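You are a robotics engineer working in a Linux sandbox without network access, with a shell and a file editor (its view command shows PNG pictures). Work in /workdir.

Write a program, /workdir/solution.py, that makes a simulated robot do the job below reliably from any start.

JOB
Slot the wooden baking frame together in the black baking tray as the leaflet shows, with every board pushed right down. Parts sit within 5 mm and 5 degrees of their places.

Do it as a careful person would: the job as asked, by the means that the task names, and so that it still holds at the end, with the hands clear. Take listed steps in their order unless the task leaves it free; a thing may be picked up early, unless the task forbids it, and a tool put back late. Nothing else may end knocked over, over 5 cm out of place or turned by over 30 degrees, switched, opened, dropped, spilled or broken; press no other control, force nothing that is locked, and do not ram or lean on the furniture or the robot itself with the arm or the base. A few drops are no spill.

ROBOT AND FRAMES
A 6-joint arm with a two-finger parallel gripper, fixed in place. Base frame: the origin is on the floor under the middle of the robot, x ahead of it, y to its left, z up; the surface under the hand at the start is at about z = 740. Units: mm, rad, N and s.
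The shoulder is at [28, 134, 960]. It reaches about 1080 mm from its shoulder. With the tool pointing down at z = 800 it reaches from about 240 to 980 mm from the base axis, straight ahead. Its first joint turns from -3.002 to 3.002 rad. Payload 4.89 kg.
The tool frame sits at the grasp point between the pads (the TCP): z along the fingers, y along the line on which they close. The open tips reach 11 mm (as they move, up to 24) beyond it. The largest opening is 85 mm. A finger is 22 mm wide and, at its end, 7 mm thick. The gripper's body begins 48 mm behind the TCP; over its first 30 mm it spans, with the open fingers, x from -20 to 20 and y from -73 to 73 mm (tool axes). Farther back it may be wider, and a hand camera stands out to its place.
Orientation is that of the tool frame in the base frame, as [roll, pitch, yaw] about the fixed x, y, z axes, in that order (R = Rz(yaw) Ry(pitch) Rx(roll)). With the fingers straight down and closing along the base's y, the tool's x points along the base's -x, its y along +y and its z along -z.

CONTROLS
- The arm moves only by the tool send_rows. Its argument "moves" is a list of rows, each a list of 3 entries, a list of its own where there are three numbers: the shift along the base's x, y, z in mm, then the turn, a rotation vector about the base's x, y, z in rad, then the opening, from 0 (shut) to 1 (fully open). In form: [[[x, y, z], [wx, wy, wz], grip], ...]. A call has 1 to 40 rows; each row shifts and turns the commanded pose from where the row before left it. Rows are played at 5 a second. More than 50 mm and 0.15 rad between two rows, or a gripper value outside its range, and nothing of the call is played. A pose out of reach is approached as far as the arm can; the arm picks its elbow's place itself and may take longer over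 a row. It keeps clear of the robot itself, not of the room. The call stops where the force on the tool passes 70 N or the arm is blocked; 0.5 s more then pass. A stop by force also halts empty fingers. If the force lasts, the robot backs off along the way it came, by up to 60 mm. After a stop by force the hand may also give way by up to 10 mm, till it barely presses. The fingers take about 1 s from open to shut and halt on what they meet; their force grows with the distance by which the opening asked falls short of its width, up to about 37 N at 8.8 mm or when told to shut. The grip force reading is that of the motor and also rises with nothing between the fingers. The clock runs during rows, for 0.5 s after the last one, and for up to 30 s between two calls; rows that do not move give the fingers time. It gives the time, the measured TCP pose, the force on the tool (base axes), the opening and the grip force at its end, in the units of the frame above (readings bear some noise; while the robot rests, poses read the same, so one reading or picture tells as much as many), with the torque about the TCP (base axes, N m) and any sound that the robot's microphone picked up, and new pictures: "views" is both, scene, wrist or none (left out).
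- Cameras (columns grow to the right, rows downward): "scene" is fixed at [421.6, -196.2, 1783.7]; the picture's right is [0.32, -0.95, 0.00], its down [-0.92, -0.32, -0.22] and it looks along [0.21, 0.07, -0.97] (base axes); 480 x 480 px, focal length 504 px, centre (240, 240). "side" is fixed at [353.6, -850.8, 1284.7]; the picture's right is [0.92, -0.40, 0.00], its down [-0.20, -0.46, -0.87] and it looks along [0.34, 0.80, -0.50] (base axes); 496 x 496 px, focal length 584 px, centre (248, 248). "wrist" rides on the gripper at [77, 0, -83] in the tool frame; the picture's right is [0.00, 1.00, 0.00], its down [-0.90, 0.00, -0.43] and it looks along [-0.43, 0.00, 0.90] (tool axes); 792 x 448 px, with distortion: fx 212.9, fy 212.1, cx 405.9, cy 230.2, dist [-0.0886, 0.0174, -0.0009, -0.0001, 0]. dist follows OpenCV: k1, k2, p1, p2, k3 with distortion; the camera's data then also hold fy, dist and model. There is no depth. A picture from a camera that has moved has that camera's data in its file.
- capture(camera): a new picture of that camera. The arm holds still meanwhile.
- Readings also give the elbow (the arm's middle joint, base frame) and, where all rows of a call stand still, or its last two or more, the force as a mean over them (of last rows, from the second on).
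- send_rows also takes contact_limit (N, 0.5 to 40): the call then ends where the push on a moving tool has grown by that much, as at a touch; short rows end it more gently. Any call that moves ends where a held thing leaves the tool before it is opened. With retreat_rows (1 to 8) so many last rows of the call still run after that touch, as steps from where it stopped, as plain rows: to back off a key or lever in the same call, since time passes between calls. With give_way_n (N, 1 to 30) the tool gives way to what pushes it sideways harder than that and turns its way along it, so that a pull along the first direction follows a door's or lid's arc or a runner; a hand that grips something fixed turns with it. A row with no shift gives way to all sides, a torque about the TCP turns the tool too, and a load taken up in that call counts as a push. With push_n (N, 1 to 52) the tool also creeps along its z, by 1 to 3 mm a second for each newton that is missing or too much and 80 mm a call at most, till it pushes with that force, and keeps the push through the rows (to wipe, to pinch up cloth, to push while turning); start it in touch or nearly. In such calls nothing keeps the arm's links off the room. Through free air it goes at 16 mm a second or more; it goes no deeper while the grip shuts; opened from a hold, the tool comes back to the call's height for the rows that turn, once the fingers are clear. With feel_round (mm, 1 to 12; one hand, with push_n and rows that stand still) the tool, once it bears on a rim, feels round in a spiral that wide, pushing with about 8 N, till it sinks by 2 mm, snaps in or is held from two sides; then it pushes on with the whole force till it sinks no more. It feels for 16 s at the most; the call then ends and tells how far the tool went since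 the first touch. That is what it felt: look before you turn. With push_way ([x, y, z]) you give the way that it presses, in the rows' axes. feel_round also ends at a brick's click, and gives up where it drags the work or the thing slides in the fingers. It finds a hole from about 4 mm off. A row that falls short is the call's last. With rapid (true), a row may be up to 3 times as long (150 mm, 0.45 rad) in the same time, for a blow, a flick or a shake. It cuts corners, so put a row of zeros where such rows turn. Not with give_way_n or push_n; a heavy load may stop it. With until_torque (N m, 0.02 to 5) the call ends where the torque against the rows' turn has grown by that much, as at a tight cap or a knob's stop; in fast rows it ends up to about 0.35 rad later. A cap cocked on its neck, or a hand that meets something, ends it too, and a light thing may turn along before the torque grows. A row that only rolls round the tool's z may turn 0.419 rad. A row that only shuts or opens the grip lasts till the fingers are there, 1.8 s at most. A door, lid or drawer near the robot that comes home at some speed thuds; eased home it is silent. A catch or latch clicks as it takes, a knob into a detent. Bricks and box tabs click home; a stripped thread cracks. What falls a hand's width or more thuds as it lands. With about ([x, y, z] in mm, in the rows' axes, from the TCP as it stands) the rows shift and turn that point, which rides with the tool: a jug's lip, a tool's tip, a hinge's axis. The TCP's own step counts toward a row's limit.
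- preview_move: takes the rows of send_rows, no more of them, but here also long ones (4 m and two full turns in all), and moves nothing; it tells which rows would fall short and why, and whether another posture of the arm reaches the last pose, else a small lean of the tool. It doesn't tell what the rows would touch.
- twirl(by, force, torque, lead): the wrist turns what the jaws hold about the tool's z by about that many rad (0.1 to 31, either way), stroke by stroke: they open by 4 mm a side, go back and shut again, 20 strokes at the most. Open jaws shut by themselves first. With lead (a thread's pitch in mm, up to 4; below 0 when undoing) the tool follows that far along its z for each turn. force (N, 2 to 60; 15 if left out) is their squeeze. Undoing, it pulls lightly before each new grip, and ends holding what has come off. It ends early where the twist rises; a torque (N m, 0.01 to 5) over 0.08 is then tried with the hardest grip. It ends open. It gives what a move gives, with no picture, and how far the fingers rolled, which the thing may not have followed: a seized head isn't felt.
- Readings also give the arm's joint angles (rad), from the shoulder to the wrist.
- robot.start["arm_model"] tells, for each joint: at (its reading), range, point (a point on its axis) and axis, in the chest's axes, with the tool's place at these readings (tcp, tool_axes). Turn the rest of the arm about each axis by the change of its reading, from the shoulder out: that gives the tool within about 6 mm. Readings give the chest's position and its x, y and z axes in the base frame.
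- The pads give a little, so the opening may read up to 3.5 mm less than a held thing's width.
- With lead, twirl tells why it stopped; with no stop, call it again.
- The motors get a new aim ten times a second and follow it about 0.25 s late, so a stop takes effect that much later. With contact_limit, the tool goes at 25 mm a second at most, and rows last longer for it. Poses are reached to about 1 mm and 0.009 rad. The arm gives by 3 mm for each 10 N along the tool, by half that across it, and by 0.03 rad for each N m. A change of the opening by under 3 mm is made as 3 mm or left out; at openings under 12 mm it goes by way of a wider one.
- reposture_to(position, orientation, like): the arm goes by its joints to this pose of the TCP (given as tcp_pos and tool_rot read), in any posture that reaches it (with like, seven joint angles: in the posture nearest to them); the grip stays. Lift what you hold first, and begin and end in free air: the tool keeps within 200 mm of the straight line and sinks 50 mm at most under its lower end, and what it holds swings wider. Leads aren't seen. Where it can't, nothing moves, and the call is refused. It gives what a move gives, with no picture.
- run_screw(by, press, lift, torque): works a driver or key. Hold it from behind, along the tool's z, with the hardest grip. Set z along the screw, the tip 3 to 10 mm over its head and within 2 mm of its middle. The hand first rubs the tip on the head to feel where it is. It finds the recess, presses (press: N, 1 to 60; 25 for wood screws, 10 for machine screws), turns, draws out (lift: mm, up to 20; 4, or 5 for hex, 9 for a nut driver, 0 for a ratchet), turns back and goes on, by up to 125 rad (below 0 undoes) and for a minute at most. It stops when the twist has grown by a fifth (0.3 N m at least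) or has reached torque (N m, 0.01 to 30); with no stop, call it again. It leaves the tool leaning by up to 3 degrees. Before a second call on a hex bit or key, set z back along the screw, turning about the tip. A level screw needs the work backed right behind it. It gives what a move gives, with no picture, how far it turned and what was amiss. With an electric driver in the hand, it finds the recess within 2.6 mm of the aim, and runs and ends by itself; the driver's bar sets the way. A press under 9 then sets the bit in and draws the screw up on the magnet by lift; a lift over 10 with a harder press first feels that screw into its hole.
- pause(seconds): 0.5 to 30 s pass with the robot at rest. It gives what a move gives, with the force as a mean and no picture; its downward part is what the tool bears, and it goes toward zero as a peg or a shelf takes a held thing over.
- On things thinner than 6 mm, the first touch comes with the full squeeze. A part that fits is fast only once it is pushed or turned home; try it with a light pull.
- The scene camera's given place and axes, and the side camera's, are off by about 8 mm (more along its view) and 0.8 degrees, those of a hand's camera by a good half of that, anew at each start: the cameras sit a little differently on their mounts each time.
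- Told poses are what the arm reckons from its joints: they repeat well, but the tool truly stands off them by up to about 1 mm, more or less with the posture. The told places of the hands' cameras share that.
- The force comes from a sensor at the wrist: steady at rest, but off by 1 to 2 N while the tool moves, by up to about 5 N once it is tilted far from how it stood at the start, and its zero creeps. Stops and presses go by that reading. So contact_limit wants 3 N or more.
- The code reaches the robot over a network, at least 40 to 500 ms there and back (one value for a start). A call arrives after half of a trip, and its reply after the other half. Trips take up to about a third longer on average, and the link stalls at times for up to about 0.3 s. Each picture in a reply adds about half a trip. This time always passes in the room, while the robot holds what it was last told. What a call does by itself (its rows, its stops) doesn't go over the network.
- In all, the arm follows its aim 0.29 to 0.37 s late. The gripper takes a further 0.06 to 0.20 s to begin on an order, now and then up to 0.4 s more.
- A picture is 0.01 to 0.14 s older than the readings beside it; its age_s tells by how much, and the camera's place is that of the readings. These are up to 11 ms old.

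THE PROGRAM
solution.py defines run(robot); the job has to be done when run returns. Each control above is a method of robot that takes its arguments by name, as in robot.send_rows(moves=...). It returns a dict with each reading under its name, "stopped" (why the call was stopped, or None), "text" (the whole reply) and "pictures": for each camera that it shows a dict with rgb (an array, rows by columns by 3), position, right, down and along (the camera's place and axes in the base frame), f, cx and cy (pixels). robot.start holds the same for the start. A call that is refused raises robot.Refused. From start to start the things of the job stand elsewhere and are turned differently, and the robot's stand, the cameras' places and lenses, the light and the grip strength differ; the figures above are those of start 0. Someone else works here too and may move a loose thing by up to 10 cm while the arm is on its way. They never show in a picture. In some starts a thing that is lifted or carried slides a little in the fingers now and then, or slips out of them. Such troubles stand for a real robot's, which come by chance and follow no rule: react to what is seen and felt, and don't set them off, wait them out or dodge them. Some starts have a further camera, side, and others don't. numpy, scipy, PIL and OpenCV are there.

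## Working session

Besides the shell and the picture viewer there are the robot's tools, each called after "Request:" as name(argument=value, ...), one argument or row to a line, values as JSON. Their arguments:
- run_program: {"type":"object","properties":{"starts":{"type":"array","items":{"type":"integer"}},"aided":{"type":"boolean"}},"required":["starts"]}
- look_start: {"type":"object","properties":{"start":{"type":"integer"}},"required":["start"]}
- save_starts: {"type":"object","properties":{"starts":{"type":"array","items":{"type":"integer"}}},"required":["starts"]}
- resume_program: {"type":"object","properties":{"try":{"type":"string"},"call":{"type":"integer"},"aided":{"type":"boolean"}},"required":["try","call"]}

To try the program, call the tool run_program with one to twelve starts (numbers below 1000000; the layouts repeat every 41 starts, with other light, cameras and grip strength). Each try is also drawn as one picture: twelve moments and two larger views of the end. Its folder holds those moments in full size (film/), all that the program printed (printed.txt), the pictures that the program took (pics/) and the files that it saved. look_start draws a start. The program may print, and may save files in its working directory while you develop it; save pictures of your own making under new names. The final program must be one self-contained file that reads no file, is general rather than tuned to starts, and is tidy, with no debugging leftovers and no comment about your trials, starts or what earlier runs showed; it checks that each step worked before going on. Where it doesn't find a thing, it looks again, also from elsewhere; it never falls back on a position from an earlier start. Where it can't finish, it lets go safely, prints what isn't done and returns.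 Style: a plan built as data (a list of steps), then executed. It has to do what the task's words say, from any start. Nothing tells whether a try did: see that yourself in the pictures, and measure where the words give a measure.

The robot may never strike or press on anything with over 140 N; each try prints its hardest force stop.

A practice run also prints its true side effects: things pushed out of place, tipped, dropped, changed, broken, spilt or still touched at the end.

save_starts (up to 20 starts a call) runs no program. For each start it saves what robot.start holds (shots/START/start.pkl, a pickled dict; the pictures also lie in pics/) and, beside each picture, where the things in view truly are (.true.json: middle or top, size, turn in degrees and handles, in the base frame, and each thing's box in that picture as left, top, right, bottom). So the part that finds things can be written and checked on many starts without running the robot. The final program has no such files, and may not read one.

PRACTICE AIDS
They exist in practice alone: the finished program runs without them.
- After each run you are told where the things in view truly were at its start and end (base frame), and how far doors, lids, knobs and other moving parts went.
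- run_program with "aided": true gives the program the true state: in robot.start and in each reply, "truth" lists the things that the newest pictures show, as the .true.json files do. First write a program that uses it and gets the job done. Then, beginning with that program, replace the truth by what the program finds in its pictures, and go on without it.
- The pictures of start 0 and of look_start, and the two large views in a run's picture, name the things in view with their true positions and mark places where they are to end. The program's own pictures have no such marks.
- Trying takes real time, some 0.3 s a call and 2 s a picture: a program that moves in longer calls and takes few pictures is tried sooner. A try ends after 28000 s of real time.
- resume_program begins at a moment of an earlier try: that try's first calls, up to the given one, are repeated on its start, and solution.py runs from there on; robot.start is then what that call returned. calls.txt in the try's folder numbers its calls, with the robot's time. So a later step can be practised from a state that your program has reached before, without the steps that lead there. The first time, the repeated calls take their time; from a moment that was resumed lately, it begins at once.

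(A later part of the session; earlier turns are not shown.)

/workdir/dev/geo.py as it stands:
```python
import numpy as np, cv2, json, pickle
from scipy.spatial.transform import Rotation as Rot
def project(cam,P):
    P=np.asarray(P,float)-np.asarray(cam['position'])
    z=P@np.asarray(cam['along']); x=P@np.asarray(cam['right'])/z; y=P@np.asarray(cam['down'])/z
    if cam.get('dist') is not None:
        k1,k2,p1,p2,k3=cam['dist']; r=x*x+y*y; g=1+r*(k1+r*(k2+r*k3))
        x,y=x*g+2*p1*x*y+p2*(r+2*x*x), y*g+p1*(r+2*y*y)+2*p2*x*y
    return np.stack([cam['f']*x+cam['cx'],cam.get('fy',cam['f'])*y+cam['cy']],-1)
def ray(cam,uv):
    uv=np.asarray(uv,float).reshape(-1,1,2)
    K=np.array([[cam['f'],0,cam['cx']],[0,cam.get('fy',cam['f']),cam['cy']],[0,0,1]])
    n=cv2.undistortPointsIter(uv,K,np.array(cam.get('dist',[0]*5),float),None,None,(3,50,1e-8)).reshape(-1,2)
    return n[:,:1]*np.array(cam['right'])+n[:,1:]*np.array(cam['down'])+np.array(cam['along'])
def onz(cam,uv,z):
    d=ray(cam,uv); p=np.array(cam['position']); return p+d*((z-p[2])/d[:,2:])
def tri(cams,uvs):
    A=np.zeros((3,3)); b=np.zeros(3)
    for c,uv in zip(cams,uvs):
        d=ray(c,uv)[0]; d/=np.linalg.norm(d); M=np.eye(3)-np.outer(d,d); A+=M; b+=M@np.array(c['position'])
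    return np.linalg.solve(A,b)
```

```bash
cd /workdir; cat $(ls -d runs/*_start0 | tail -1)/printed.txt
```

```text
 [720. -70. 900.] err [-0.3 -0.3  0.1] [-0.  2. -2.] [-0.309, 0.508, 0.0, 1.566, 2.072, 1.571, -0.309] 
 [720. -70. 900.] err [-0.3 -0.2  0.1] [-0.  0. -2.] [-0.309, 0.508, 0.0, 1.567, 2.073, 1.571, -0.309] 
yaw2 [720. -70. 900.] err [-0.3 -0.2  0.1] [-0. -0. -4.] [-0.309, 0.508, 0.0, 1.567, 2.073, 1.571, -0.309] 
yaw4 [720. -70. 900.] err [-0.3 -0.2  0.1] [-0. -0.  5.] [-0.309, 0.508, 0.0, 1.567, 2.073, 1.571, -0.318] 
yaw6 [720. -70. 900.] err [-0.3 -0.2  0.1] [-0. -0.  2.] [-0.309, 0.508, 0.0, 1.567, 2.073, 1.571, -0.318] 
yaw8 [720. -70. 900.] err [-0.3 -0.2  0.1] [-0. -0. -0.] [-0.309, 0.508, 0.0, 1.567, 2.073, 1.571, -0.318] 
yaw10 [720. -70. 900.] err [-0.3 -0.2  0.1] [-0. -0. -2.] [-0.309, 0.508, 0.0, 1.567, 2.073, 1.571, -0.318] 
yaw12 [720. -70. 900.] err [-0.3 -0.2  0.1] [-0. -0. -4.] [-0.309, 0.508, 0.0, 1.567, 2.073, 1.571, -0.318] 
yaw14 [720. -70. 900.] err [-0.3 -0.2  0.1] [1. 2. 4.] [-0.309, 0.508, 0.0, 1.567, 2.073, 1.571, -0.326] 
yaw16 [720. -70. 900.] err [-0.3 -0.2  0.1] [1. 0. 2.] [-0.309, 0.508, 0.0, 1.567, 2.073, 1.571, -0.326] 
yaw18 [720. -70. 900.] err [-0.3 -0.2  0.1] [ 1.  2. -0.] [-0.309, 0.508, 0.0, 1.567, 2.073, 1.571, -0.326] 
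yaw20 [720. -70. 900.] err [-0.3 -0.2  0.1] [ 1.  2. -2.] [-0.309, 0.508, 0.0, 1.567, 2.073, 1.571, -0.326] 
yaw22 [720. -70. 900.] err [-0.3 -0.2  0.1] [ 1.  2. -4.] [-0.309, 0.508, 0.0, 1.567, 2.073, 1.571, -0.326] 
yaw24 [720. -70. 900.] err [-0.3 -0.2  0.1] [1. 2. 1.] [-0.309, 0.508, 0.0, 1.567, 2.073, 1.571, -0.335] 
yaw26 [720. -70. 900.] err [-0.3 -0.2  0.1] [-1.  2.  1.] [-0.309, 0.508, 0.0, 1.567, 2.073, 1.571, -0.335] 
yaw24 [720. -70. 900.] err [-0.3 -0.2  0.1] [-1.  2.  3.] [-0.309, 0.508, 0.0, 1.567, 2.073, 1.571, -0.335] 
yaw22 [720. -70. 900.] err [-0.3 -0.2  0.1] [-1.  2.  5.] [-0.309, 0.508, 0.0, 1.567, 2.073, 1.571, -0.335] 
yaw20 [720. -70. 900.] err [-0.3 -0.2  0.1] [-1.  2.  7.] [-0.309, 0.508, 0.0, 1.567, 2.073, 1.571, -0.335] 
yaw18 [720. -70. 900.] err [-0.3 -0.1  0.1] [ 1.  2. -0.] [-0.309, 0.508, 0.0, 1.567, 2.073, 1.571, -0.326] 
yaw16 [720. -70. 900.] err [-0.3 -0.1  0.1] [1. 2. 2.] [-0.309, 0.508, 0.0, 1.567, 2.073, 1.571, -0.326] 
yaw14 [720. -70. 900.] err [-0.3 -0.2  0.1] [1. 2. 4.] [-0.309, 0.508, 0.0, 1.567, 2.073, 1.571, -0.326] 
yaw12 [720. -70. 900.] err [-0.3 -0.2  0.1] [1. 2. 6.] [-0.309, 0.508, 0.0, 1.567, 2.073, 1.571, -0.326] 
yaw10 [720. -70. 900.] err [-0.3 -0.1  0.1] [ 1.  1. -3.] [-0.309, 0.508, 0.0, 1.567, 2.073, 1.571, -0.318] 
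yaw8 [720. -70. 900.] err [-0.3 -0.1  0.1] [1. 1. 1.] [-0.309, 0.508, 0.0, 1.567, 2.073, 1.571, -0.318] 
yaw6 [720. -70. 900.] err [-0.3 -0.1  0.1] [1. 1. 3.] [-0.309, 0.508, 0.0, 1.567, 2.073, 1.571, -0.318] 
yaw4 [720. -70. 900.] err [-0.4 -0.1  0.1] [1. 1. 5.] [-0.309, 0.508, 0.0, 1.567, 2.073, 1.571, -0.318] 
yaw2 [720. -70. 900.] err [-0.3 -0.1  0.1] [1. 1. 7.] [-0.309, 0.508, 0.0, 1.567, 2.073, 1.571, -0.318] 
yaw0 [720. -70. 900.] err [-0.4 -0.1  0. ] [ 1.  2. -2.] [-0.309, 0.508, 0.0, 1.567, 2.073, 1.571, -0.309] 
y [720.  -69.6 900. ] err [-0.4 -0.5  0. ] [1. 2. 0.] [-0.309, 0.508, 0.0, 1.567, 2.073, 1.571, -0.309] 
y [720.  -69.2 900. ] err [-0.7  0.  -0.1] [1. 2. 0.] [-0.307, 0.506, 0.0, 1.569, 2.073, 1.571, -0.307] 
y [720.  -68.8 900. ] err [-0.7 -0.5 -0.1] [1. 2. 0.] [-0.307, 0.506, 0.0, 1.569, 2.073, 1.571, -0.307] 
y [720.  -68.4 900. ] err [-0.7 -0.9 -0.1] [1. 2. 0.] [-0.307, 0.506, 0.0, 1.569, 2.073, 1.571, -0.307] 
y [720. -68. 900.] err [-0.3  0.2  0. ] [1. 2. 0.] [-0.305, 0.508, 0.0, 1.567, 2.073, 1.571, -0.305] 
y [720.  -67.6 900. ] err [-0.3 -0.3  0. ] [1. 2. 0.] [-0.305, 0.508, 0.0, 1.567, 2.073, 1.571, -0.305] 
y [720.  -67.2 900. ] err [-0.3 -0.7  0. ] [1. 2. 0.] [-0.305, 0.508, 0.0, 1.567, 2.073, 1.571, -0.305] 
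y [720.  -66.8 900. ] err [-0.5 -0.1 -0.1] [1. 2. 0.] [-0.304, 0.508, 0.0, 1.567, 2.073, 1.571, -0.304] 
y [720.  -67.2 900. ] err [-0.5  0.3 -0.1] [1. 2. 0.] [-0.304, 0.508, 0.0, 1.567, 2.073, 1.571, -0.304] 
y [720.  -67.6 900. ] err [ 0.  -0.4  0. ] [1. 2. 0.] [-0.305, 0.508, 0.0, 1.567, 2.073, 1.571, -0.305] 
y [720. -68. 900.] err [0. 0. 0.] [1. 2. 0.] [-0.305, 0.508, 0.0, 1.567, 2.073, 1.571, -0.305] 
y [720.  -68.4 900. ] err [ 0.1 -0.6  0. ] [1. 2. 0.] [-0.307, 0.51, 0.0, 1.566, 2.073, 1.571, -0.305] 
y [720.  -68.8 900. ] err [ 0.1 -0.2  0. ] [1. 2. 0.] [-0.307, 0.51, 0.0, 1.566, 2.073, 1.571, -0.305] 
y [720.  -69.2 900. ] err [0.1 0.2 0. ] [1. 2. 0.] [-0.307, 0.51, 0.0, 1.566, 2.073, 1.571, -0.305] 
y [720.  -69.6 900. ] err [-0.5 -0.5 -0.1] [1. 2. 0.] [-0.309, 0.508, 0.0, 1.567, 2.073, 1.571, -0.309] 
y [720. -70. 900.] err [-0.5 -0.1 -0.1] [1. 2. 0.] [-0.309, 0.508, 0.0, 1.567, 2.073, 1.571, -0.309] 
x [720.4 -70.  900. ] err [-0.9 -0.1 -0.1] [1. 2. 0.] [-0.309, 0.508, 0.0, 1.567, 2.073, 1.571, -0.309] 
x [720.8 -70.  900. ] err [-0.4  0.3  0. ] [1. 2. 0.] [-0.309, 0.51, 0.0, 1.564, 2.073, 1.571, -0.307] 
x [721.2 -70.  900. ] err [-0.8  0.2  0. ] [1. 2. 0.] [-0.309, 0.51, 0.0, 1.564, 2.073, 1.571, -0.307] 
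x [721.6 -70.  900. ] err [0.1 0.  0.1] [1. 2. 0.] [-0.309, 0.511, 0.0, 1.56, 2.07, 1.571, -0.307] 
x [722. -70. 900.] err [-0.3  0.   0.1] [1. 2. 0.] [-0.309, 0.511, 0.0, 1.56, 2.072, 1.571, -0.307] 
x [722.4 -70.  900. ] err [-0.7  0.   0.1] [1. 2. 0.] [-0.309, 0.511, 0.0, 1.56, 2.072, 1.571, -0.307] 
x [722.8 -70.  900. ] err [-0.1  0.2 -0.1] [1. 2. 0.] [-0.307, 0.515, 0.0, 1.557, 2.07, 1.571, -0.307] 
x [723.2 -70.  900. ] err [-0.5  0.2 -0.1] [1. 2. 0.] [-0.307, 0.515, 0.0, 1.557, 2.07, 1.571, -0.307] 
x [722.8 -70.  900. ] err [-0.1  0.2 -0.1] [1. 2. 0.] [-0.307, 0.515, 0.0, 1.557, 2.07, 1.571, -0.307] 
x [722.4 -70.  900. ] err [-0.6  0.  -0.1] [1. 2. 0.] [-0.309, 0.511, 0.0, 1.56, 2.072, 1.571, -0.307] 
x [722. -70. 900.] err [-0.2  0.   0. ] [1. 2. 0.] [-0.309, 0.511, 0.0, 1.56, 2.072, 1.571, -0.307] 
x [721.6 -70.  900. ] err [0.2 0.  0. ] [1. 2. 0.] [-0.309, 0.511, 0.0, 1.56, 2.072, 1.571, -0.307] 
x [721.2 -70.  900. ] err [-0.5 -0.3  0. ] [1. 2. 0.] [-0.309, 0.51, 0.0, 1.564, 2.072, 1.571, -0.309] 
x [720.8 -70.  900. ] err [ 0.  -0.2  0. ] [1. 2. 0.] [-0.309, 0.51, 0.0, 1.564, 2.072, 1.571, -0.309] 
x [720.4 -70.  900. ] err [ 0.4 -0.2  0. ] [1. 2. 0.] [-0.309, 0.51, 0.0, 1.564, 2.072, 1.571, -0.309] 
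x [720. -70. 900.] err [-0.3 -0.6  0. ] [1. 2. 0.] [-0.311, 0.508, 0.0, 1.566, 2.073, 1.571, -0.309] 
up [720. -70. 940.] err [-0.5  0.3  0. ] [1. 2. 0.] [-0.309, 0.466, 0.0, 1.518, 1.983, 1.571, -0.307] 
down [720. -70. 900.] err [-0.3  0.2  0.1] [1. 2. 0.] [-0.309, 0.508, 0.0, 1.567, 2.073, 1.571, -0.309] 
up [720. -70. 940.] err [-0.2  0.2  0.3] [1. 0. 0.] [-0.309, 0.466, 0.0, 1.518, 1.983, 1.571, -0.307] 
down [720. -70. 900.] err [-0.4  0.2  0.2] [1. 2. 0.] [-0.309, 0.508, 0.0, 1.567, 2.073, 1.571, -0.307] 
up [720. -70. 940.] err [-0.3  0.3  0.4] [1. 0. 0.] [-0.309, 0.466, 0.0, 1.518, 1.983, 1.571, -0.307] 
down [720. -70. 900.] err [-0.1  0.2  0.3] [1. 2. 0.] [-0.309, 0.508, 0.0, 1.566, 2.072, 1.571, -0.307] 
up [720. -70. 940.] err [0.  0.2 0.3] [1. 0. 0.] [-0.309, 0.466, 0.0, 1.517, 1.983, 1.571, -0.307] 
down [720. -70. 900.] err [0.2 0.  0. ] [1. 2. 0.] [-0.309, 0.508, 0.0, 1.566, 2.072, 1.571, -0.307] 
z [720. -70. 900.] err [0.2 0.  0.1] [1. 2. 0.] [-0.309, 0.508, 0.0, 1.566, 2.073, 1.571, -0.307] 
z [720. -70. 897.] err [0.  0.2 0.3] [1. 2. 0.] [-0.309, 0.511, 0.0, 1.569, 2.079, 1.571, -0.307] 
z [720. -70. 894.] err [0.1 0.  0.2] [1. 0. 0.] [-0.309, 0.515, 0.0, 1.573, 2.086, 1.571, -0.307] 
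z [720. -70. 891.] err [0.4 0.1 0.2] [1. 2. 0.] [-0.309, 0.518, 0.0, 1.574, 2.093, 1.571, -0.307] 
z [720. -70. 888.] err [0.  0.2 0. ] [1. 2. 0.] [-0.309, 0.522, 0.0, 1.578, 2.1, 1.571, -0.307] 
z [720. -70. 885.] err [0.  0.4 0.2] [1. 2. 0.] [-0.309, 0.527, 0.0, 1.581, 2.107, 1.571, -0.307] 
z [720. -70. 882.] err [0.1 0.1 0.1] [1. 2. 0.] [-0.309, 0.531, 0.0, 1.583, 2.112, 1.571, -0.307] 
z [720. -70. 879.] err [0.1 0.2 0.1] [1. 2. 0.] [-0.309, 0.534, 0.0, 1.587, 2.119, 1.571, -0.307] 
z [720. -70. 876.] err [-0.8 -0.1  0.1] [1. 2. 0.] [-0.309, 0.536, 0.0, 1.593, 2.128, 1.571, -0.309] 
z [720. -70. 873.] err [-0.8  0.   0.3] [1. 2. 0.] [-0.309, 0.539, 0.0, 1.595, 2.133, 1.571, -0.309] 
```

```bash
cd /workdir; python3 - <<'E'
import pickle,cv2,numpy as np,glob,sys
sys.path.insert(0,'dev')
from geo import *
def U(y): return np.array([np.cos(np.radians(y)),np.sin(np.radians(y)),0])
def rect(n,O,u,v,ur,vr,s=10,gam=1):
    c=pickle.load(open(f'runs/005_start0/{n}.pkl','rb'))['pictures']['wrist']
    a,b=np.meshgrid(np.arange(ur[0],ur[1],1/s),np.arange(vr[1],vr[0],-1/s))
    uv=project(c,O+a[...,None]*u+b[...,None]*v).astype(np.float32)
    im=cv2.remap(c['rgb'][:,:,::-1].copy(),uv[...,0],uv[...,1],cv2.INTER_CUBIC)
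    return (255*(im/255.)**gam).astype(np.uint8)
Z=np.array([0,0,1.])
C=np.array([550-4.5,-374,775.]); C2=np.array([614-7,-374,775.])
r3=[rect('C0',C,U(90),Z,(-100,-20),(-50,15),5),rect('C2',C,U(90),Z,(20,100),(-50,15),5),rect('C3',C2,U(90),Z,(-100,-20),(-50,15),5),rect('C4',C2,U(90),Z,(20,100),(-50,15),5)]
T=np.array([719,-71,756.])
r2=[rect('T4',T,U(-9),U(81),(-190,-110),(55,120),5,.5),rect('T3',T,U(-9),U(81),(-40,40),(-125,-60),5,.5),rect('T3',T,U(-9),U(81),(110,190),(-125,-60),5,.5),rect('T4',T,U(-9),U(81),(-190,-110),(-30,35),5,.5)]
c=pickle.load(open(f'runs/005_start0/C6.pkl','rb'))['pictures']['wrist']['rgb'][:,:,::-1]
r1=cv2.resize(c[100:260,240:560],None,fx=5,fy=5,interpolation=cv2.INTER_CUBIC)
cv2.imwrite('dev/t.png',np.vstack([np.hstack(r3),np.hstack(r2),r1]))
E
```

```text
(no output)
```

View /workdir/dev/t.png

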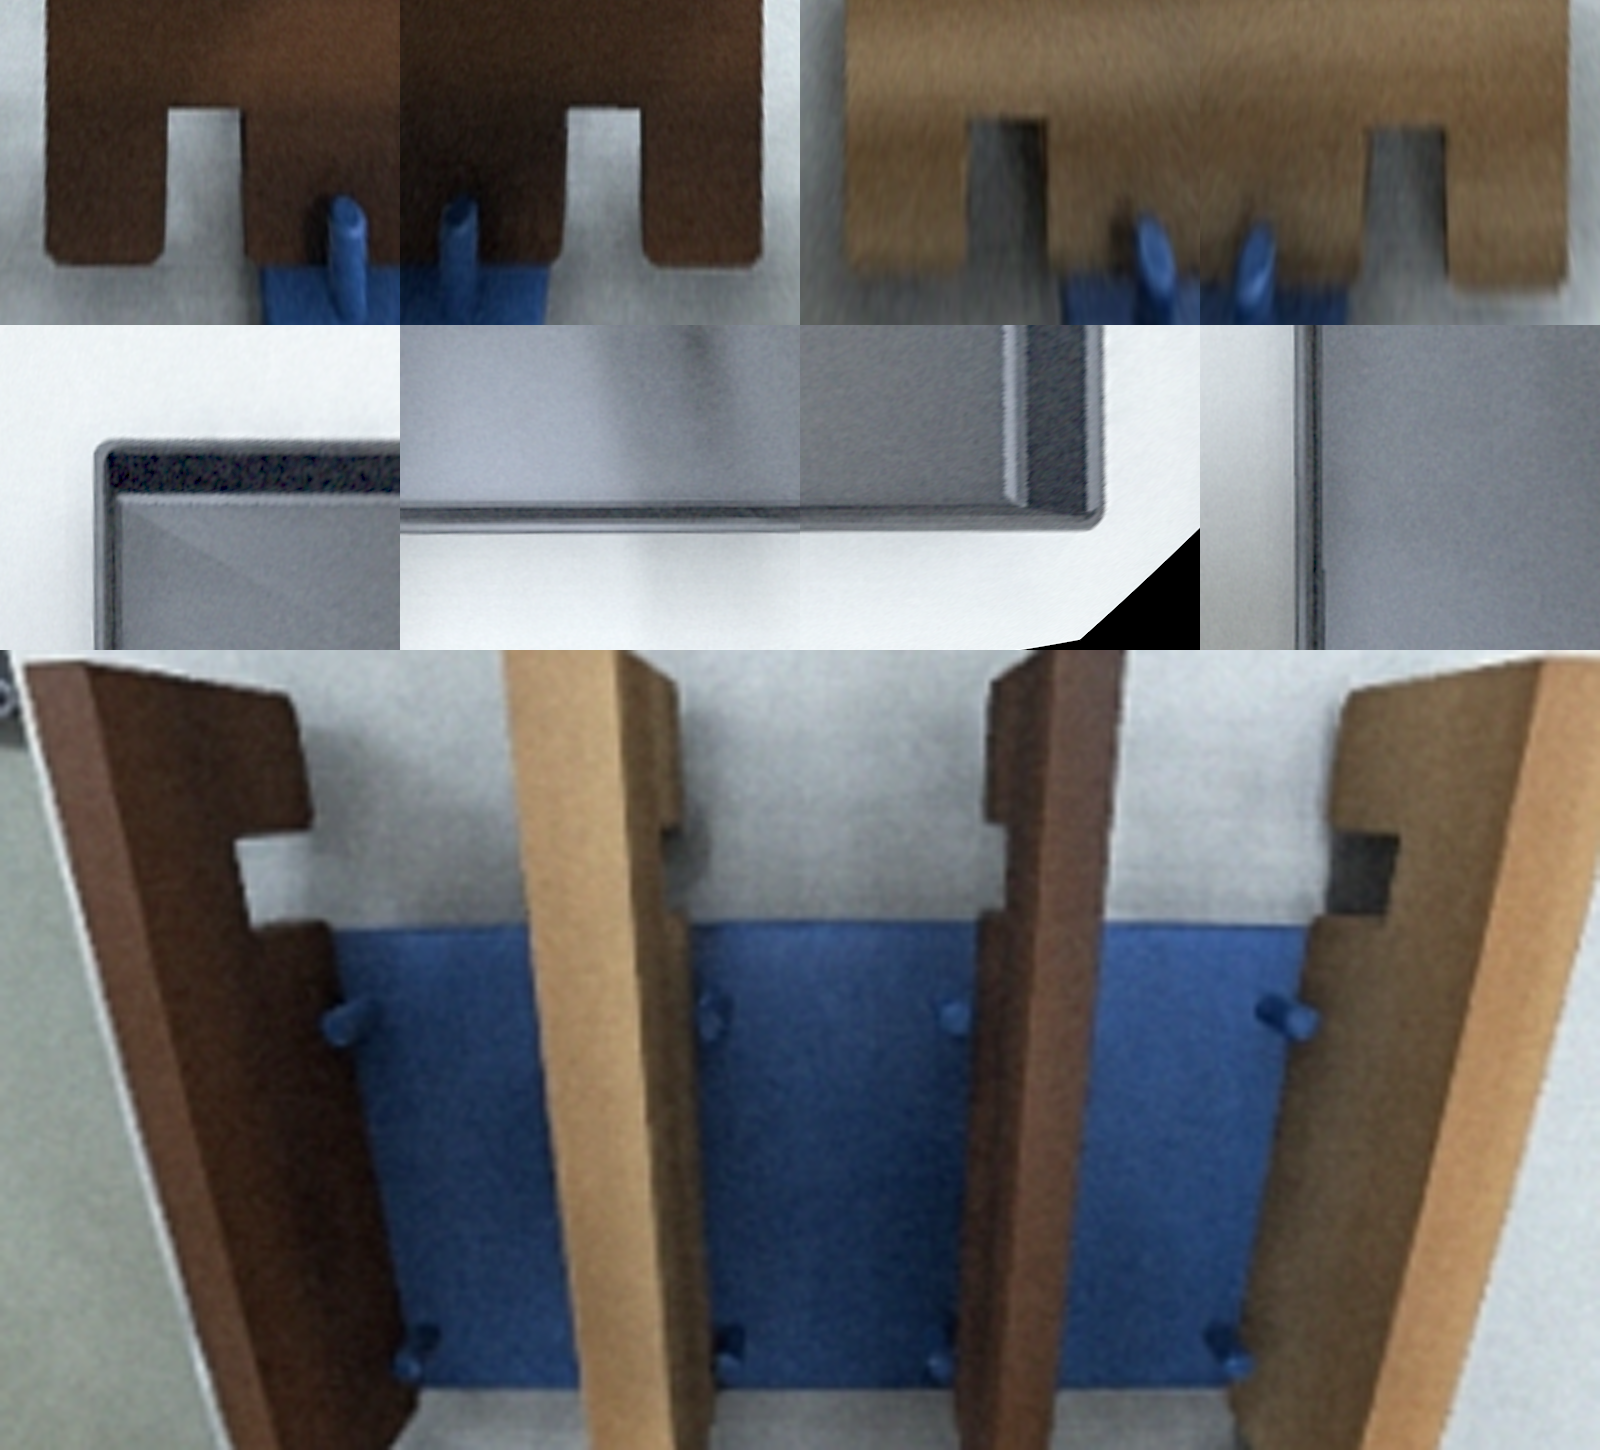

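```bash
cd /workdir; cat > dev/fitgeo.py <<'E'
import pickle,cv2,numpy as np,glob,sys
from scipy.spatial.transform import Rotation as Rot
from scipy.optimize import least_squares
def T(p=(0,0,0),r=(0,0,0)):
    M=np.eye(4); M[:3,:3]=Rot.from_rotvec(r).as_matrix(); M[:3,3]=p; return M
def ap(M,P): return P@M[:3,:3].T+M[:3,3]
def board(L,t,H,slots,depth,ch,flip):
    xs=[L/2]+[v for c,w in sorted(slots,reverse=True) for v in (c+w/2,c-w/2)]+[-L/2]
    o=[(-L/2,-H/2),(L/2,-H/2)]; boxes=[((-L/2,-t/2,-H/2),(L/2,t/2,H/2-depth))]
    for i in range(0,len(xs),2):
        a,b=xs[i],xs[i+1]
        if i: o.append((a,H/2-depth))
        o+=[(a,H/2-ch),(a-ch,H/2),(b+ch,H/2),(b,H/2-ch)]
        if i<len(xs)-2: o.append((b,H/2-depth))
        boxes.append(((b,-t/2,H/2-depth),(a,t/2,H/2-ch))); boxes.append(((b+ch,-t/2,H/2-ch),(a-ch,t/2,H/2)))
    o=np.array(o); boxes=np.array(boxes)
    if flip:
        o=(o*[1,-1])[::-1]; boxes=boxes*[1,1,-1]; boxes=np.sort(boxes,axis=1)
    return o,t,boxes
def samples(o,t,counts=None):
    P=[];D=[];A=[];B=[];cs=[];k=0
    n=len(o); d=np.roll(o,-1,0)-o; nr=np.c_[d[:,1],0*d[:,0],-d[:,0]]; nr/=np.linalg.norm(nr,axis=1)[:,None]
    for i in range(n):
        a=np.array([o[i,0],0,o[i,1]]); b=np.array([o[(i+1)%n,0],0,o[(i+1)%n,1]]); y=np.array([0,1.,0])
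        for p,q,n1,n2 in ((a-y*t/2,b-y*t/2,nr[i],-y),(a+y*t/2,b+y*t/2,nr[i],y),(a-y*t/2,a+y*t/2,nr[i],nr[i-1])):
            l=np.linalg.norm(q-p); m=counts[k] if counts else (int(l/3) if l>6 else 0); cs.append(m); k+=1
            for s in (np.linspace(2/l,1-2/l,m) if m else []):
                P.append(p+s*(q-p));D.append((q-p)/l);A.append(n1);B.append(n2)
    return np.array(P),np.array(D),np.array(A),np.array(B),cs
def proj(c,M,P,intr=(0,0,0,0)):
    Q=(P-M[:3,3])@M[:3,:3]; x=Q[:,0]/Q[:,2]; y=Q[:,1]/Q[:,2]
    k1,k2,p1,p2,k3=c['dist']; k1=k1+intr[3]; r=x*x+y*y; g=1+r*(k1+r*(k2+r*k3))
    x,y=x*g+2*p1*x*y+p2*(r+2*x*x), y*g+p1*(r+2*y*y)+2*p2*x*y
    return np.c_[(c['f']+intr[0])*x+c['cx']+intr[1],(c['fy']+intr[0])*y+c['cy']+intr[2]],Q[:,2]
def camM(c):
    M=np.eye(4); M[:3,:3]=Rot.from_matrix(np.c_[c['right'],c['down'],c['along']]).as_matrix(); M[:3,3]=c['position']; return M
def hit(o,P,boxes):
    d=P-o; d[np.abs(d)<1e-9]=1e-9
    a=(boxes[None,:,0]-o)/d[:,None]; b=(boxes[None,:,1]-o)/d[:,None]
    lo=np.minimum(a,b).max(2); hi=np.maximum(a,b).min(2)
    return ((lo<hi)&(lo<1-1.5/np.linalg.norm(d,axis=1)[:,None])&(hi>0)).any(1)
names=['Ll','Lt','H','s1','w1','s2','w2','dl','Cl','Et','Dt','cs','cw','dc','ch','Tl','Tw','Th']
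g0=np.array([320,14,58,130,16,43.3,11,29,180,14,9,60,16,29,2.5,332,192,16.])
def shapes(g):
    G=dict(zip(names,g))
    lg=board(G['Ll'],G['Lt'],G['H'],[(s*G['s1'],G['w1']) for s in(-1,1)]+[(s*G['s2'],G['w2']) for s in(-1,1)],G['dl'],G['ch'],0)
    e=board(G['Cl'],G['Et'],G['H'],[(s*G['cs'],G['cw']) for s in(-1,1)],G['dc'],G['ch'],1)
    d=board(G['Cl'],G['Dt'],G['H'],[(s*G['cs'],G['cw']) for s in(-1,1)],G['dc'],G['ch'],1)
    a,b,h=G['Tl']/2,G['Tw']/2,G['Th']
    tr=(np.array([(-a,-8),(a,-8),(a,h-8),(-a,h-8)]),2*b,np.array([[(-a,-b,-8),(a,b,h-8)]]))
    return {'l':lg,'e':e,'d':d,'t':tr}
objs=[('t',719,-71,748,171),('l',715,265,775,-10),('l',704,202,775,-10),('e',614,-374,775,-90),('e',742,-373,775,-90),('d',550,-374,775,-90),('d',678,-373,775,-90)]
views=[pickle.load(open(f,'rb')) for f in sorted(glob.glob('runs/005_start0/*.pkl'))]
vn=[f.split('/')[-1][:-4] for f in sorted(glob.glob('runs/005_start0/*.pkl'))]
S0=shapes(g0); CS={k:samples(v[0],v[1])[4] for k,v in S0.items()}
no=len(objs); nv=len(views)
def unpack(x):
    return x[:6],x[6:6+3*no].reshape(-1,3),g0+x[6+3*no:6+3*no+len(g0)],x[6+3*no+len(g0):][:4],x[10+3*no+len(g0):].reshape(-1,3)
def world(x):
    m,po,g,intr,vo=unpack(x); S=shapes(g); SM={k:samples(v[0],v[1],CS[k]) for k,v in S.items()}
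    Ms=[T((o[1]+p[0],o[2]+p[1],o[3]),(0,0,np.radians(o[4])+p[2]/100)) for o,p in zip(objs,po)]
    Cs=[T(d)@camM(v['pictures']['wrist'])@T(m[:3],m[3:]/100) for v,d in zip(views,vo)]
    return S,SM,Ms,Cs,intr
GR=np.array([[(-22,-85,-120),(22,85,-40)],[(-22,22,-60),(22,85,-5)],[(-22,-85,-60),(22,-22,-5)],[(-15,36,-10),(15,62,16)],[(-15,-62,-10),(15,-36,16)]],float)
def measure(x,R):
    S,SM,Ms,Cs,intr=world(x); out=[]
    for vi,(v,C) in enumerate(zip(views,Cs)):
        c=v['pictures']['wrist']; im=c['rgb'].astype(np.float32)
        Mt=np.eye(4); Mt[:3,:3]=Rot.from_euler('xyz',v['pose']['tool_rot']).as_matrix(); Mt[:3,3]=v['pose']['tcp_pos']; Ti=np.linalg.inv(Mt)
        for oi,(o,M) in enumerate(zip(objs,Ms)):
            if o[0] not in {'L':'l','T':'t','C':'ed'}[vn[vi][0]]: continue
            P,D,A,B,_=SM[o[0]]; e=ap(np.linalg.inv(M),C[:3,3])
            fa=((e-P)*A).sum(1)/np.linalg.norm(e-P,axis=1); fb=((e-P)*B).sum(1)/np.linalg.norm(e-P,axis=1)
            sil=(fa*fb<0); ok=(sil&(np.maximum(fa,fb)>0.1)&(np.minimum(fa,fb)<-0.03))
            if o[0]!='t': ok|=(fa>0.15)&(fb>0.15)&(np.abs((A*B).sum(1))<.1)
            W=ap(M,P); uv,z=proj(c,C,W,intr)
            ok&=(z>20)&(uv[:,0]>15)&(uv[:,0]<777)&(uv[:,1]>12)&(uv[:,1]<436)
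            for o2,M2 in zip(objs,Ms):
                I=np.linalg.inv(M2); ok&=~hit(ap(I,C[:3,3]),ap(I,W),S[o2[0]][2]+np.array([[.1],[-.1]]))
            ok&=~hit(ap(Ti,C[:3,3]),ap(Ti,W),GR)
            idx=np.nonzero(ok)[0]
            if not len(idx): continue
            t=proj(c,C,ap(M,P[idx]+D[idx]*.5),intr)[0]-uv[idx]; t/=np.linalg.norm(t,axis=1)[:,None]; n=np.c_[-t[:,1],t[:,0]]
            s=np.arange(-R-1,R+1.01,.25); pr=0
            for k in (-1,0,1):
                q=(uv[idx][:,None]+k*t[:,None]+s[None,:,None]*n[:,None]).astype(np.float32); pr=pr+cv2.remap(im,q[...,0],q[...,1],cv2.INTER_CUBIC)/3
            gr=np.linalg.norm(pr[:,6:]-pr[:,:-6],axis=2); ss=s[3:-3]
            j=(gr*np.exp(-.5*(ss/R)**2))[:,1:-1].argmax(1)+1; r=np.arange(len(j))
            for _ in range(3): j=np.clip(j+np.where(gr[r,j+1]>gr[r,j],1,np.where(gr[r,j-1]>gr[r,j],-1,0)),1,len(ss)-2)
            a,b,cc=gr[r,j-1],gr[r,j],gr[r,j+1]; good=(b>=a)&(b>=cc)&(b>20)
            off=ss[j]+.25*.5*(a-cc)/np.minimum(a-2*b+cc,-1e-6)
            out.append((vi,oi,idx[good],(uv[idx]+off[:,None]*n)[good],n[good]))
    return out
def res(x,ms,sc):
    S,SM,Ms,Cs,intr=world(x); R=[]
    for vi,oi,idx,q,n in ms:
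        R.append(((proj(views[vi]['pictures']['wrist'],Cs[vi],ap(Ms[oi],SM[objs[oi][0]][0][idx]),intr)[0]-q)*n).sum(1))
    return np.concatenate(R)
x=np.zeros(10+3*no+len(g0)+3*nv)
for it,R in enumerate((8,8,6,4,3,2,2,2,2)):
    ms=measure(x,R)
    pri=np.r_[[.05]*6,[.05]*3*no,[.3 if it>3 else 1000]*len(g0),[.3,.3,.3,100] if it>5 else [1000]*3+[1e5],[5 if it>2 else 100]*3*nv]
    r=res(x,ms,R); J=np.stack([(res(x+1e-4*e,ms,R)-r)/1e-4 for e in np.eye(len(x))],1); dx=np.zeros(len(x))
    for k in range(10):
        w=1/(1+((r+J@dx)/(R/5))**2)
        dx=-np.linalg.solve((J.T*w)@J+np.diag(pri**2),(J.T*w)@r+pri**2*x)
    x+=dx; r=res(x,ms,R); print(R,len(r),np.median(np.abs(r)).round(3),x[:6].round(2))
m,po,g,intr,vo=unpack(x)
print(po.round(2)); print({k:float(v.round(2)) for k,v in zip(names,g)}); print(intr); print(dict(zip(vn,vo.round(1).tolist())))
E
time python3 dev/fitgeo.py
```

```text
8 9476 0.515 [-0.64  3.25  3.17 -0.76  0.48  0.21]
8 11537 0.395 [-0.37  4.24  4.29 -0.35  0.37  0.25]
6 11414 0.378 [-0.31  4.29  4.31 -0.32  0.34  0.25]
4 11325 0.241 [-0.32  4.16  4.18 -0.42  0.37  0.21]
3 11253 0.171 [-0.43  3.78  4.64 -0.57  0.4   0.2 ]
2 11335 0.172 [-0.44  3.78  4.67 -0.57  0.4   0.2 ]
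2 11343 0.166 [-0.81  3.66  4.95 -0.29  0.37  0.2 ]
2 11387 0.167 [-0.82  3.66  4.96 -0.29  0.37  0.21]
2 11388 0.167 [-0.82  3.66  4.96 -0.29  0.37  0.21]
[[0.99 0.54 0.34]
 [0.84 0.2  0.66]
 [1.09 0.14 0.66]
 [0.68 1.04 0.57]
 [0.69 0.82 0.52]
 [0.69 0.69 0.58]
 [0.71 0.44 0.55]]
{'Ll': 319.35, 'Lt': 13.8, 'H': 57.52, 's1': 131.99, 'w1': 15.23, 's2': 43.99, 'w2': 10.07, 'dl': 29.26, 'Cl': 179.54, 'Et': 13.88, 'Dt': 8.78, 'cs': 60.11, 'cw': 15.45, 'dc': 29.2, 'ch': 1.87, 'Tl': 331.55, 'Tw': 191.7, 'Th': 15.26}
[-4.82753383e-01 -5.76653644e-01 -7.67805935e-01 -5.03373587e-05]
{'C0': [0.4, -0.0, 0.1], 'C1': [0.2, 0.0, 0.1], 'C2': [-0.0, 0.0, 0.0], 'C3': [-0.1, 0.0, -0.0], 'C4': [0.1, -0.2, 0.2], 'C5': [-0.2, 0.0, 0.2], 'C6': [-0.1, 0.1, 0.1], 'C7': [-0.2, 0.0, -0.1], 'L0': [-0.2, -0.3, -0.1], 'L1': [0.2, 0.2, -0.1], 'L10': [-0.2, -0.2, 0.0], 'L11': [-0.1, -0.0, -0.0], 'L12': [-0.2, 0.0, 0.0], 'L13': [0.2, 0.1, 0.2], 'L2': [-0.1, -0.2, -0.0], 'L3': [0.3, 0.3, -0.0], 'L4': [-0.1, -0.2, 0.0], 'L5': [0.2, 0.2, 0.1], 'L6': [-0.1, -0.1, 0.0], 'L7': [0.1, 0.5, 0.1], 'L8': [-0.2, -0.0, 0.1], 'L9': [0.1, -0.1, -0.1], 'T0': [0.1, 0.1, 0.1], 'T1': [0.0, -0.2, 0.0], 'T2': [-0.1, 0.2, 0.0], 'T3': [-0.1, 0.0, -0.2], 'T4': [0.0, -0.1, -0.0]}
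real	0m35.481s
user	0m37.267s
sys	0m0.249s
```

```bash
cd /workdir; cat > dev/exp_head.py <<'E'
import numpy as np, cv2, pickle
from scipy.spatial.transform import Rotation as Rot
def Rdown(yaw, tilt=0, roll=0):
    return Rot.from_euler('z',yaw,degrees=True)*Rot.from_euler('y',-tilt,degrees=True)*Rot.from_euler('x',roll,degrees=True)*Rot.from_euler('xyz',[np.pi,0,np.pi])
def U(y): return np.array([np.cos(np.radians(y)),np.sin(np.radians(y)),0])
Z=np.array([0,0,1.])
class A:
    def __init__(s,robot):
        s.robot=robot; r=robot.start; s.p=np.array(r['tcp_pos']); s.R=Rot.from_euler('xyz',r['tool_rot']); s.g=r['width']/85
        s.g=min(s.g,1)
    def rows(s,p,R,g,step=40):
        d=np.array(p,float)-s.p; w=(R*s.R.inv()).as_rotvec()
        n=int(max(1,np.ceil(np.linalg.norm(d)/step),np.ceil(np.linalg.norm(w)/0.14)))
        return [[(d/n).tolist(),(w/n).tolist(),g]]*n
    def move(s,p=None,R=None,g=None,still=2,tag='',step=40,**kw):
        p=s.p if p is None else np.array(p,float); R=s.R if R is None else R; s.g=s.g if g is None else g
        r=s.robot.send_rows(moves=s.rows(p,R,s.g,step)+[[[0,0,0],[0,0,0],s.g]]*still,**kw)
        s.p,s.R=p,R; s.r=r
        print(tag,np.round(p,1),'err',np.round(np.array(r['tcp_pos'])-p,1),np.round(1000*(Rot.from_euler('xyz',r['tool_rot'])*R.inv()).as_rotvec()),'F',r.get('mean force',r['ft_force']),'M',r['moment'],'w',r['width'],r['finger_force'],'j3',r['joint angles'][3],r['stopped'] or '', [l for l in r['text'].split('\n') if l.split(':')[0] not in ('time','tcp_pos','tool_rot','ft_force','mean force','moment','width','finger_force','joint angles','elbow','chest position','chest axes',"joints allow a turn about the tool's z of")] or '')
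        if r['stopped']: s.p=np.array(r['tcp_pos']); s.R=Rot.from_euler('xyz',r['tool_rot'])
        return r
    def truth(s,*names,cam='wrist'):
        r=s.robot.capture(camera=cam)
        print([(t['name'],t['centre'],t['yaw'],t['tilt']) for t in r['truth'] if t['name'][0] in names])
E
cat dev/exp_head.py > solution.py; cat >> solution.py <<'E'
def run(robot):
    a=A(robot); n=U(-36)
    D=np.array([690,-471,0.]); E=np.array([845,-585,0.])
    a.move(D+Z*880,Rdown(-126),g=0.45)
    for roll in (0,8,12,15,18):
        r=robot.preview_move(moves=a.rows(E+Z*800,Rdown(-126,0,roll),a.g)); print(roll,r.keys(),r['text'])
    a.move(D+Z*795); a.move(g=0,still=5)
    for i in range(4): a.move(a.p-n*2,contact_limit=8,tag='pull')
    a.truth('d','t','e')
    a.move(a.p-n*15,contact_limit=8,tag='pull')
    a.truth('d','t','e')
    a.move(g=0.45,still=4); a.move(a.p+Z*80)
    a.truth('d','t','e')
E
```

```text
(no output)
```

Request:
run_program(
  starts=[1],
  aided=true,
)

```text
start 1: the program ran to its end; ended at 21 s after 18 calls; force stops 0; side effects: none; picture: runs/008_start1/film.png
truly, at the start (base frame, mm): black baking tray middle [714.0, -110.0, 748.0], turned 172.0 degrees; long board middle [770.0, 116.0, 775.0], turned 0.0 degrees; end board middle [742.0, -509.0, 775.0], turned -126.0 degrees; thin divider middle [690.0, -471.0, 775.0], turned -126.0 degrees; long board middle [770.0, 52.0, 775.0], turned 0.0 degrees; end board middle [845.0, -585.0, 775.0], turned -126.0 degrees; thin divider middle [793.0, -547.0, 775.0], turned -126.0 degrees
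truly, at the end (base frame, mm): black baking tray middle [714.0, -110.0, 748.0], turned 172.0 degrees; long board middle [770.0, 116.0, 775.0], turned 0.0 degrees; end board middle [725.0, -496.0, 775.0], turned -126.0 degrees; thin divider middle [672.0, -458.0, 775.0], turned -126.0 degrees; long board middle [770.0, 52.0, 775.0], turned 0.0 degrees; end board middle [829.0, -572.0, 775.0], turned -126.0 degrees; thin divider middle [777.0, -534.0, 775.0], turned -126.0 degrees; drying stand middle [751.0, -515.0, 751.0], turned -126.0 degrees; baking frame leaflet middle [1065.0, -299.0, 873.0], turned -88.0 degrees
does with the tool turned by [-0.314, -0.419, 0.0] rad about the base axes)
12 dict_keys(['stopped', 'text', 'would fall short', 'truth', 'pictures']) would fall short: row 6 (row 6: joint 3 at its end (1 is at the shoulder); short by 7.0 mm and 0.0 rad; no clear posture reaches the last pose from here; it does with the tool turned by [0.07, -0.506, 0.07] rad about the base axes)
15 dict_keys(['stopped', 'text', 'every row is in reach', 'truth', 'pictures']) every row is in reach
18 dict_keys(['stopped', 'text', 'every row is in reach', 'truth', 'pictures']) every row is in reach
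 [ 690. -471.  795.] err [-0.4 -0.6  0.4] [-5. -1.  2.] F [0.2, -0.2, -0.24] M [0.03, 0.03, 0.02] w 38.1 0.0 j3 1.182  
 [ 690. -471.  795.] err [-0.4 -0.6  0.4] [-5. -1.  2.] F [-0.08, -0.07, 0.18] M [0.02, 0.01, 0.03] w 8.8 44.0 j3 1.182  
pull [ 688.4 -469.8  795. ] err [-0.6 -1.1  0.5] [-5. -1.  2.] F [1.16, -0.62, 0.04] M [0.0, -0.02, 0.0] w 8.8 43.3 j3 1.192  
pull [ 686.8 -468.6  795. ] err [-0.7 -1.   0.6] [-5. -1.  2.] F [1.02, -0.93, -0.25] M [-0.03, 0.0, -0.02] w 8.8 43.9 j3 1.201  
pull [ 685.1 -467.5  795. ] err [-0.4 -0.4  0.6] [-5. -1.  2.] F [0.81, -0.75, 0.06] M [0.0, -0.03, 0.0] w 8.8 43.5 j3 1.208  
pull [ 683.5 -466.3  795. ] err [-0.  -0.4  0.6] [-5. -1.  2.] F [0.86, -0.97, -0.07] M [0.03, -0.01, 0.0] w 8.8 43.7 j3 1.216  
[('end board', [737.0, -505.0, 775.0], -126.0, 0), ('thin divider', [684.0, -466.0, 775.0], -126.0, 0), ('end board', [841.0, -581.0, 775.0], -126.0, 0), ('thin divider', [789.0, -543.0, 775.0], -126.0, 0), ('drying stand', [763.0, -524.0, 751.0], -126.0, 0)]
pull [ 671.4 -457.5  795. ] err [-0.4 -1.   0.4] [-5. -1.  2.] F [1.15, -0.79, 0.26] M [0.03, 0.02, 0.02] w 8.8 44.0 j3 1.279  
[('end board', [725.0, -496.0, 775.0], -126.0, 0), ('thin divider', [672.0, -458.0, 775.0], -126.0, 0), ('end board', [829.0, -572.0, 775.0], -126.0, 0), ('thin divider', [777.0, -534.0, 775.0], -126.0, 0), ('drying stand', [751.0, -515.0, 751.0], -126.0, 0)]
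 [ 671.4 -457.5  795. ] err [-1.  -0.1  0.5] [-5. -1.  2.] F [0.19, -0.1, 0.14] M [0.01, 0.01, 0.03] w 38.1 0.1 j3 1.285  
 [ 671.4 -457.5  875. ] err [-0.8 -0.4  0.6] [-5. -1.  2.] F [-0.41, 0.32, -0.13] M [-0.02, -0.04, 0.02] w 38.1 0.0 j3 1.223  
[('end board', [725.0, -496.0, 775.0], -126.0, 0), ('thin divider', [672.0, -458.0, 775.0], -126.0, 0), ('end board', [829.0, -572.0, 775.0], -126.0, 0), ('thin divider', [777.0, -534.0, 775.0], -126.0, 0), ('drying stand', [751.0, -515.0, 751.0], -126.0, 0)]
```

```bash
cd /workdir; head -c 5000 $(ls -d runs/*_start1 | tail -1)/printed.txt
```

```text
 [ 690. -471.  880.] err [-0.6 -0.4  0.4] [-3.  0.  2.] F [0.18, -0.34, -0.19] M [-0.02, 0.0, 0.02] w 38.1 0.2 j3 1.115  
0 dict_keys(['stopped', 'text', 'would fall short', 'truth', 'pictures']) would fall short: row 5, 6 (row 5: joint 3 at its end (1 is at the shoulder); short by 28.0 mm and 0.0 rad; no clear posture reaches the last pose from here)
8 dict_keys(['stopped', 'text', 'would fall short', 'truth', 'pictures']) would fall short: row 6 (row 6: joint 3 at its end (1 is at the shoulder); short by 28.0 mm and 0.017 rad; no clear posture reaches the last pose from here; it does with the tool turned by [-0.314, -0.419, 0.0] rad about the base axes)
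12 dict_keys(['stopped', 'text', 'would fall short', 'truth', 'pictures']) would fall short: row 6 (row 6: joint 3 at its end (1 is at the shoulder); short by 7.0 mm and 0.0 rad; no clear posture reaches the last pose from here; it does with the tool turned by [0.07, -0.506, 0.07] rad about the base axes)
15 dict_keys(['stopped', 'text', 'every row is in reach', 'truth', 'pictures']) every row is in reach
18 dict_keys(['stopped', 'text', 'every row is in reach', 'truth', 'pictures']) every row is in reach
 [ 690. -471.  795.] err [-0.4 -0.6  0.4] [-5. -1.  2.] F [0.2, -0.2, -0.24] M [0.03, 0.03, 0.02] w 38.1 0.0 j3 1.182  
 [ 690. -471.  795.] err [-0.4 -0.6  0.4] [-5. -1.  2.] F [-0.08, -0.07, 0.18] M [0.02, 0.01, 0.03] w 8.8 44.0 j3 1.182  
pull [ 688.4 -469.8  795. ] err [-0.6 -1.1  0.5] [-5. -1.  2.] F [1.16, -0.62, 0.04] M [0.0, -0.02, 0.0] w 8.8 43.3 j3 1.192  
pull [ 686.8 -468.6  795. ] err [-0.7 -1.   0.6] [-5. -1.  2.] F [1.02, -0.93, -0.25] M [-0.03, 0.0, -0.02] w 8.8 43.9 j3 1.201  
pull [ 685.1 -467.5  795. ] err [-0.4 -0.4  0.6] [-5. -1.  2.] F [0.81, -0.75, 0.06] M [0.0, -0.03, 0.0] w 8.8 43.5 j3 1.208  
pull [ 683.5 -466.3  795. ] err [-0.  -0.4  0.6] [-5. -1.  2.] F [0.86, -0.97, -0.07] M [0.03, -0.01, 0.0] w 8.8 43.7 j3 1.216  
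[('end board', [737.0, -505.0, 775.0], -126.0, 0), ('thin divider', [684.0, -466.0, 775.0], -126.0, 0), ('end board', [841.0, -581.0, 775.0], -126.0, 0), ('thin divider', [789.0, -543.0, 775.0], -126.0, 0), ('drying stand', [763.0, -524.0, 751.0], -126.0, 0)]
pull [ 671.4 -457.5  795. ] err [-0.4 -1.   0.4] [-5. -1.  2.] F [1.15, -0.79, 0.26] M [0.03, 0.02, 0.02] w 8.8 44.0 j3 1.279  
[('end board', [725.0, -496.0, 775.0], -126.0, 0), ('thin divider', [672.0, -458.0, 775.0], -126.0, 0), ('end board', [829.0, -572.0, 775.0], -126.0, 0), ('thin divider', [777.0, -534.0, 775.0], -126.0, 0), ('drying stand', [751.0, -515.0, 751.0], -126.0, 0)]
 [ 671.4 -457.5  795. ] err [-1.  -0.1  0.5] [-5. -1.  2.] F [0.19, -0.1, 0.14] M [0.01, 0.01, 0.03] w 38.1 0.1 j3 1.285  
 [ 671.4 -457.5  875. ] err [-0.8 -0.4  0.6] [-5. -1.  2.] F [-0.41, 0.32, -0.13] M [-0.02, -0.04, 0.02] w 38.1 0.0 j3 1.223  
[('end board', [725.0, -496.0, 775.0], -126.0, 0), ('thin divider', [672.0, -458.0, 775.0], -126.0, 0), ('end board', [829.0, -572.0, 775.0], -126.0, 0), ('thin divider', [777.0, -534.0, 775.0], -126.0, 0), ('drying stand', [751.0, -515.0, 751.0], -126.0, 0)]
```

```bash
cd /workdir; cat > dev/col.py <<'E'
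import pickle,cv2,numpy as np,sys
def maps(rgb):
    im=cv2.GaussianBlur(rgb.astype(np.float32),(0,0),0.7)
    px=im[::4,::4].reshape(-1,3); lum=px.min(1)
    white=np.median(px[lum>=np.percentile(lum,75)],0)
    r,g,b=np.moveaxis(im/white,2,0)
    warm=(r-b)/(r+b+0.1)
    wood=np.clip((warm-0.11)/0.08,0,1)*np.clip(((r-g)/(r+g+.1)-0.025)/0.03,0,1)
    hue=(g-b)/np.maximum(r-b,1e-3)
    pale=np.clip((hue-0.40)/0.1,0,1)
    blue=np.clip((-warm-0.2)/0.08,0,1)
    black=np.clip((0.62-g)/0.12,0,1)*(1-wood)*(1-blue)
    return wood*pale,wood*(1-pale),black,blue,warm,hue,g
ims=[]
for s,c in [(0,'scene'),(3,'scene'),(4,'scene'),(15,'scene'),(18,'scene'),(20,'scene'),(23,'scene'),(27,'scene'),(30,'scene'),(33,'scene'),(36,'scene'),(38,'scene')]:
    rgb=pickle.load(open(f'shots/{s}/start.pkl','rb'))['pictures'][c]['rgb']
    l,d,k,b,*_=maps(rgb)
    o=255-l[...,None]*np.array([255,80,0])-d[...,None]*np.array([255,255,60])-k[...,None]*220-b[...,None]*np.array([0,200,255])
    ims.append(np.clip(o,0,255).astype(np.uint8))
top=np.vstack([np.hstack(ims[i:i+4]) for i in (0,4,8)])
ims=[]
for s in (4,10,11,15):
    rgb=pickle.load(open(f'shots/{s}/start.pkl','rb'))['pictures']['wrist']['rgb']
    l,d,k,b,*_=maps(rgb)
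    o=255-l[...,None]*np.array([255,80,0])-d[...,None]*np.array([255,255,60])-k[...,None]*220-b[...,None]*np.array([0,200,255])
    ims.append(cv2.resize(np.clip(o,0,255).astype(np.uint8),(480,272)))
cv2.imwrite('dev/t.png',cv2.resize(np.vstack([top,np.hstack(ims)]),None,fx=.75,fy=.75,interpolation=cv2.INTER_AREA))
E
python3 dev/col.py
```

```text
(no output)
```

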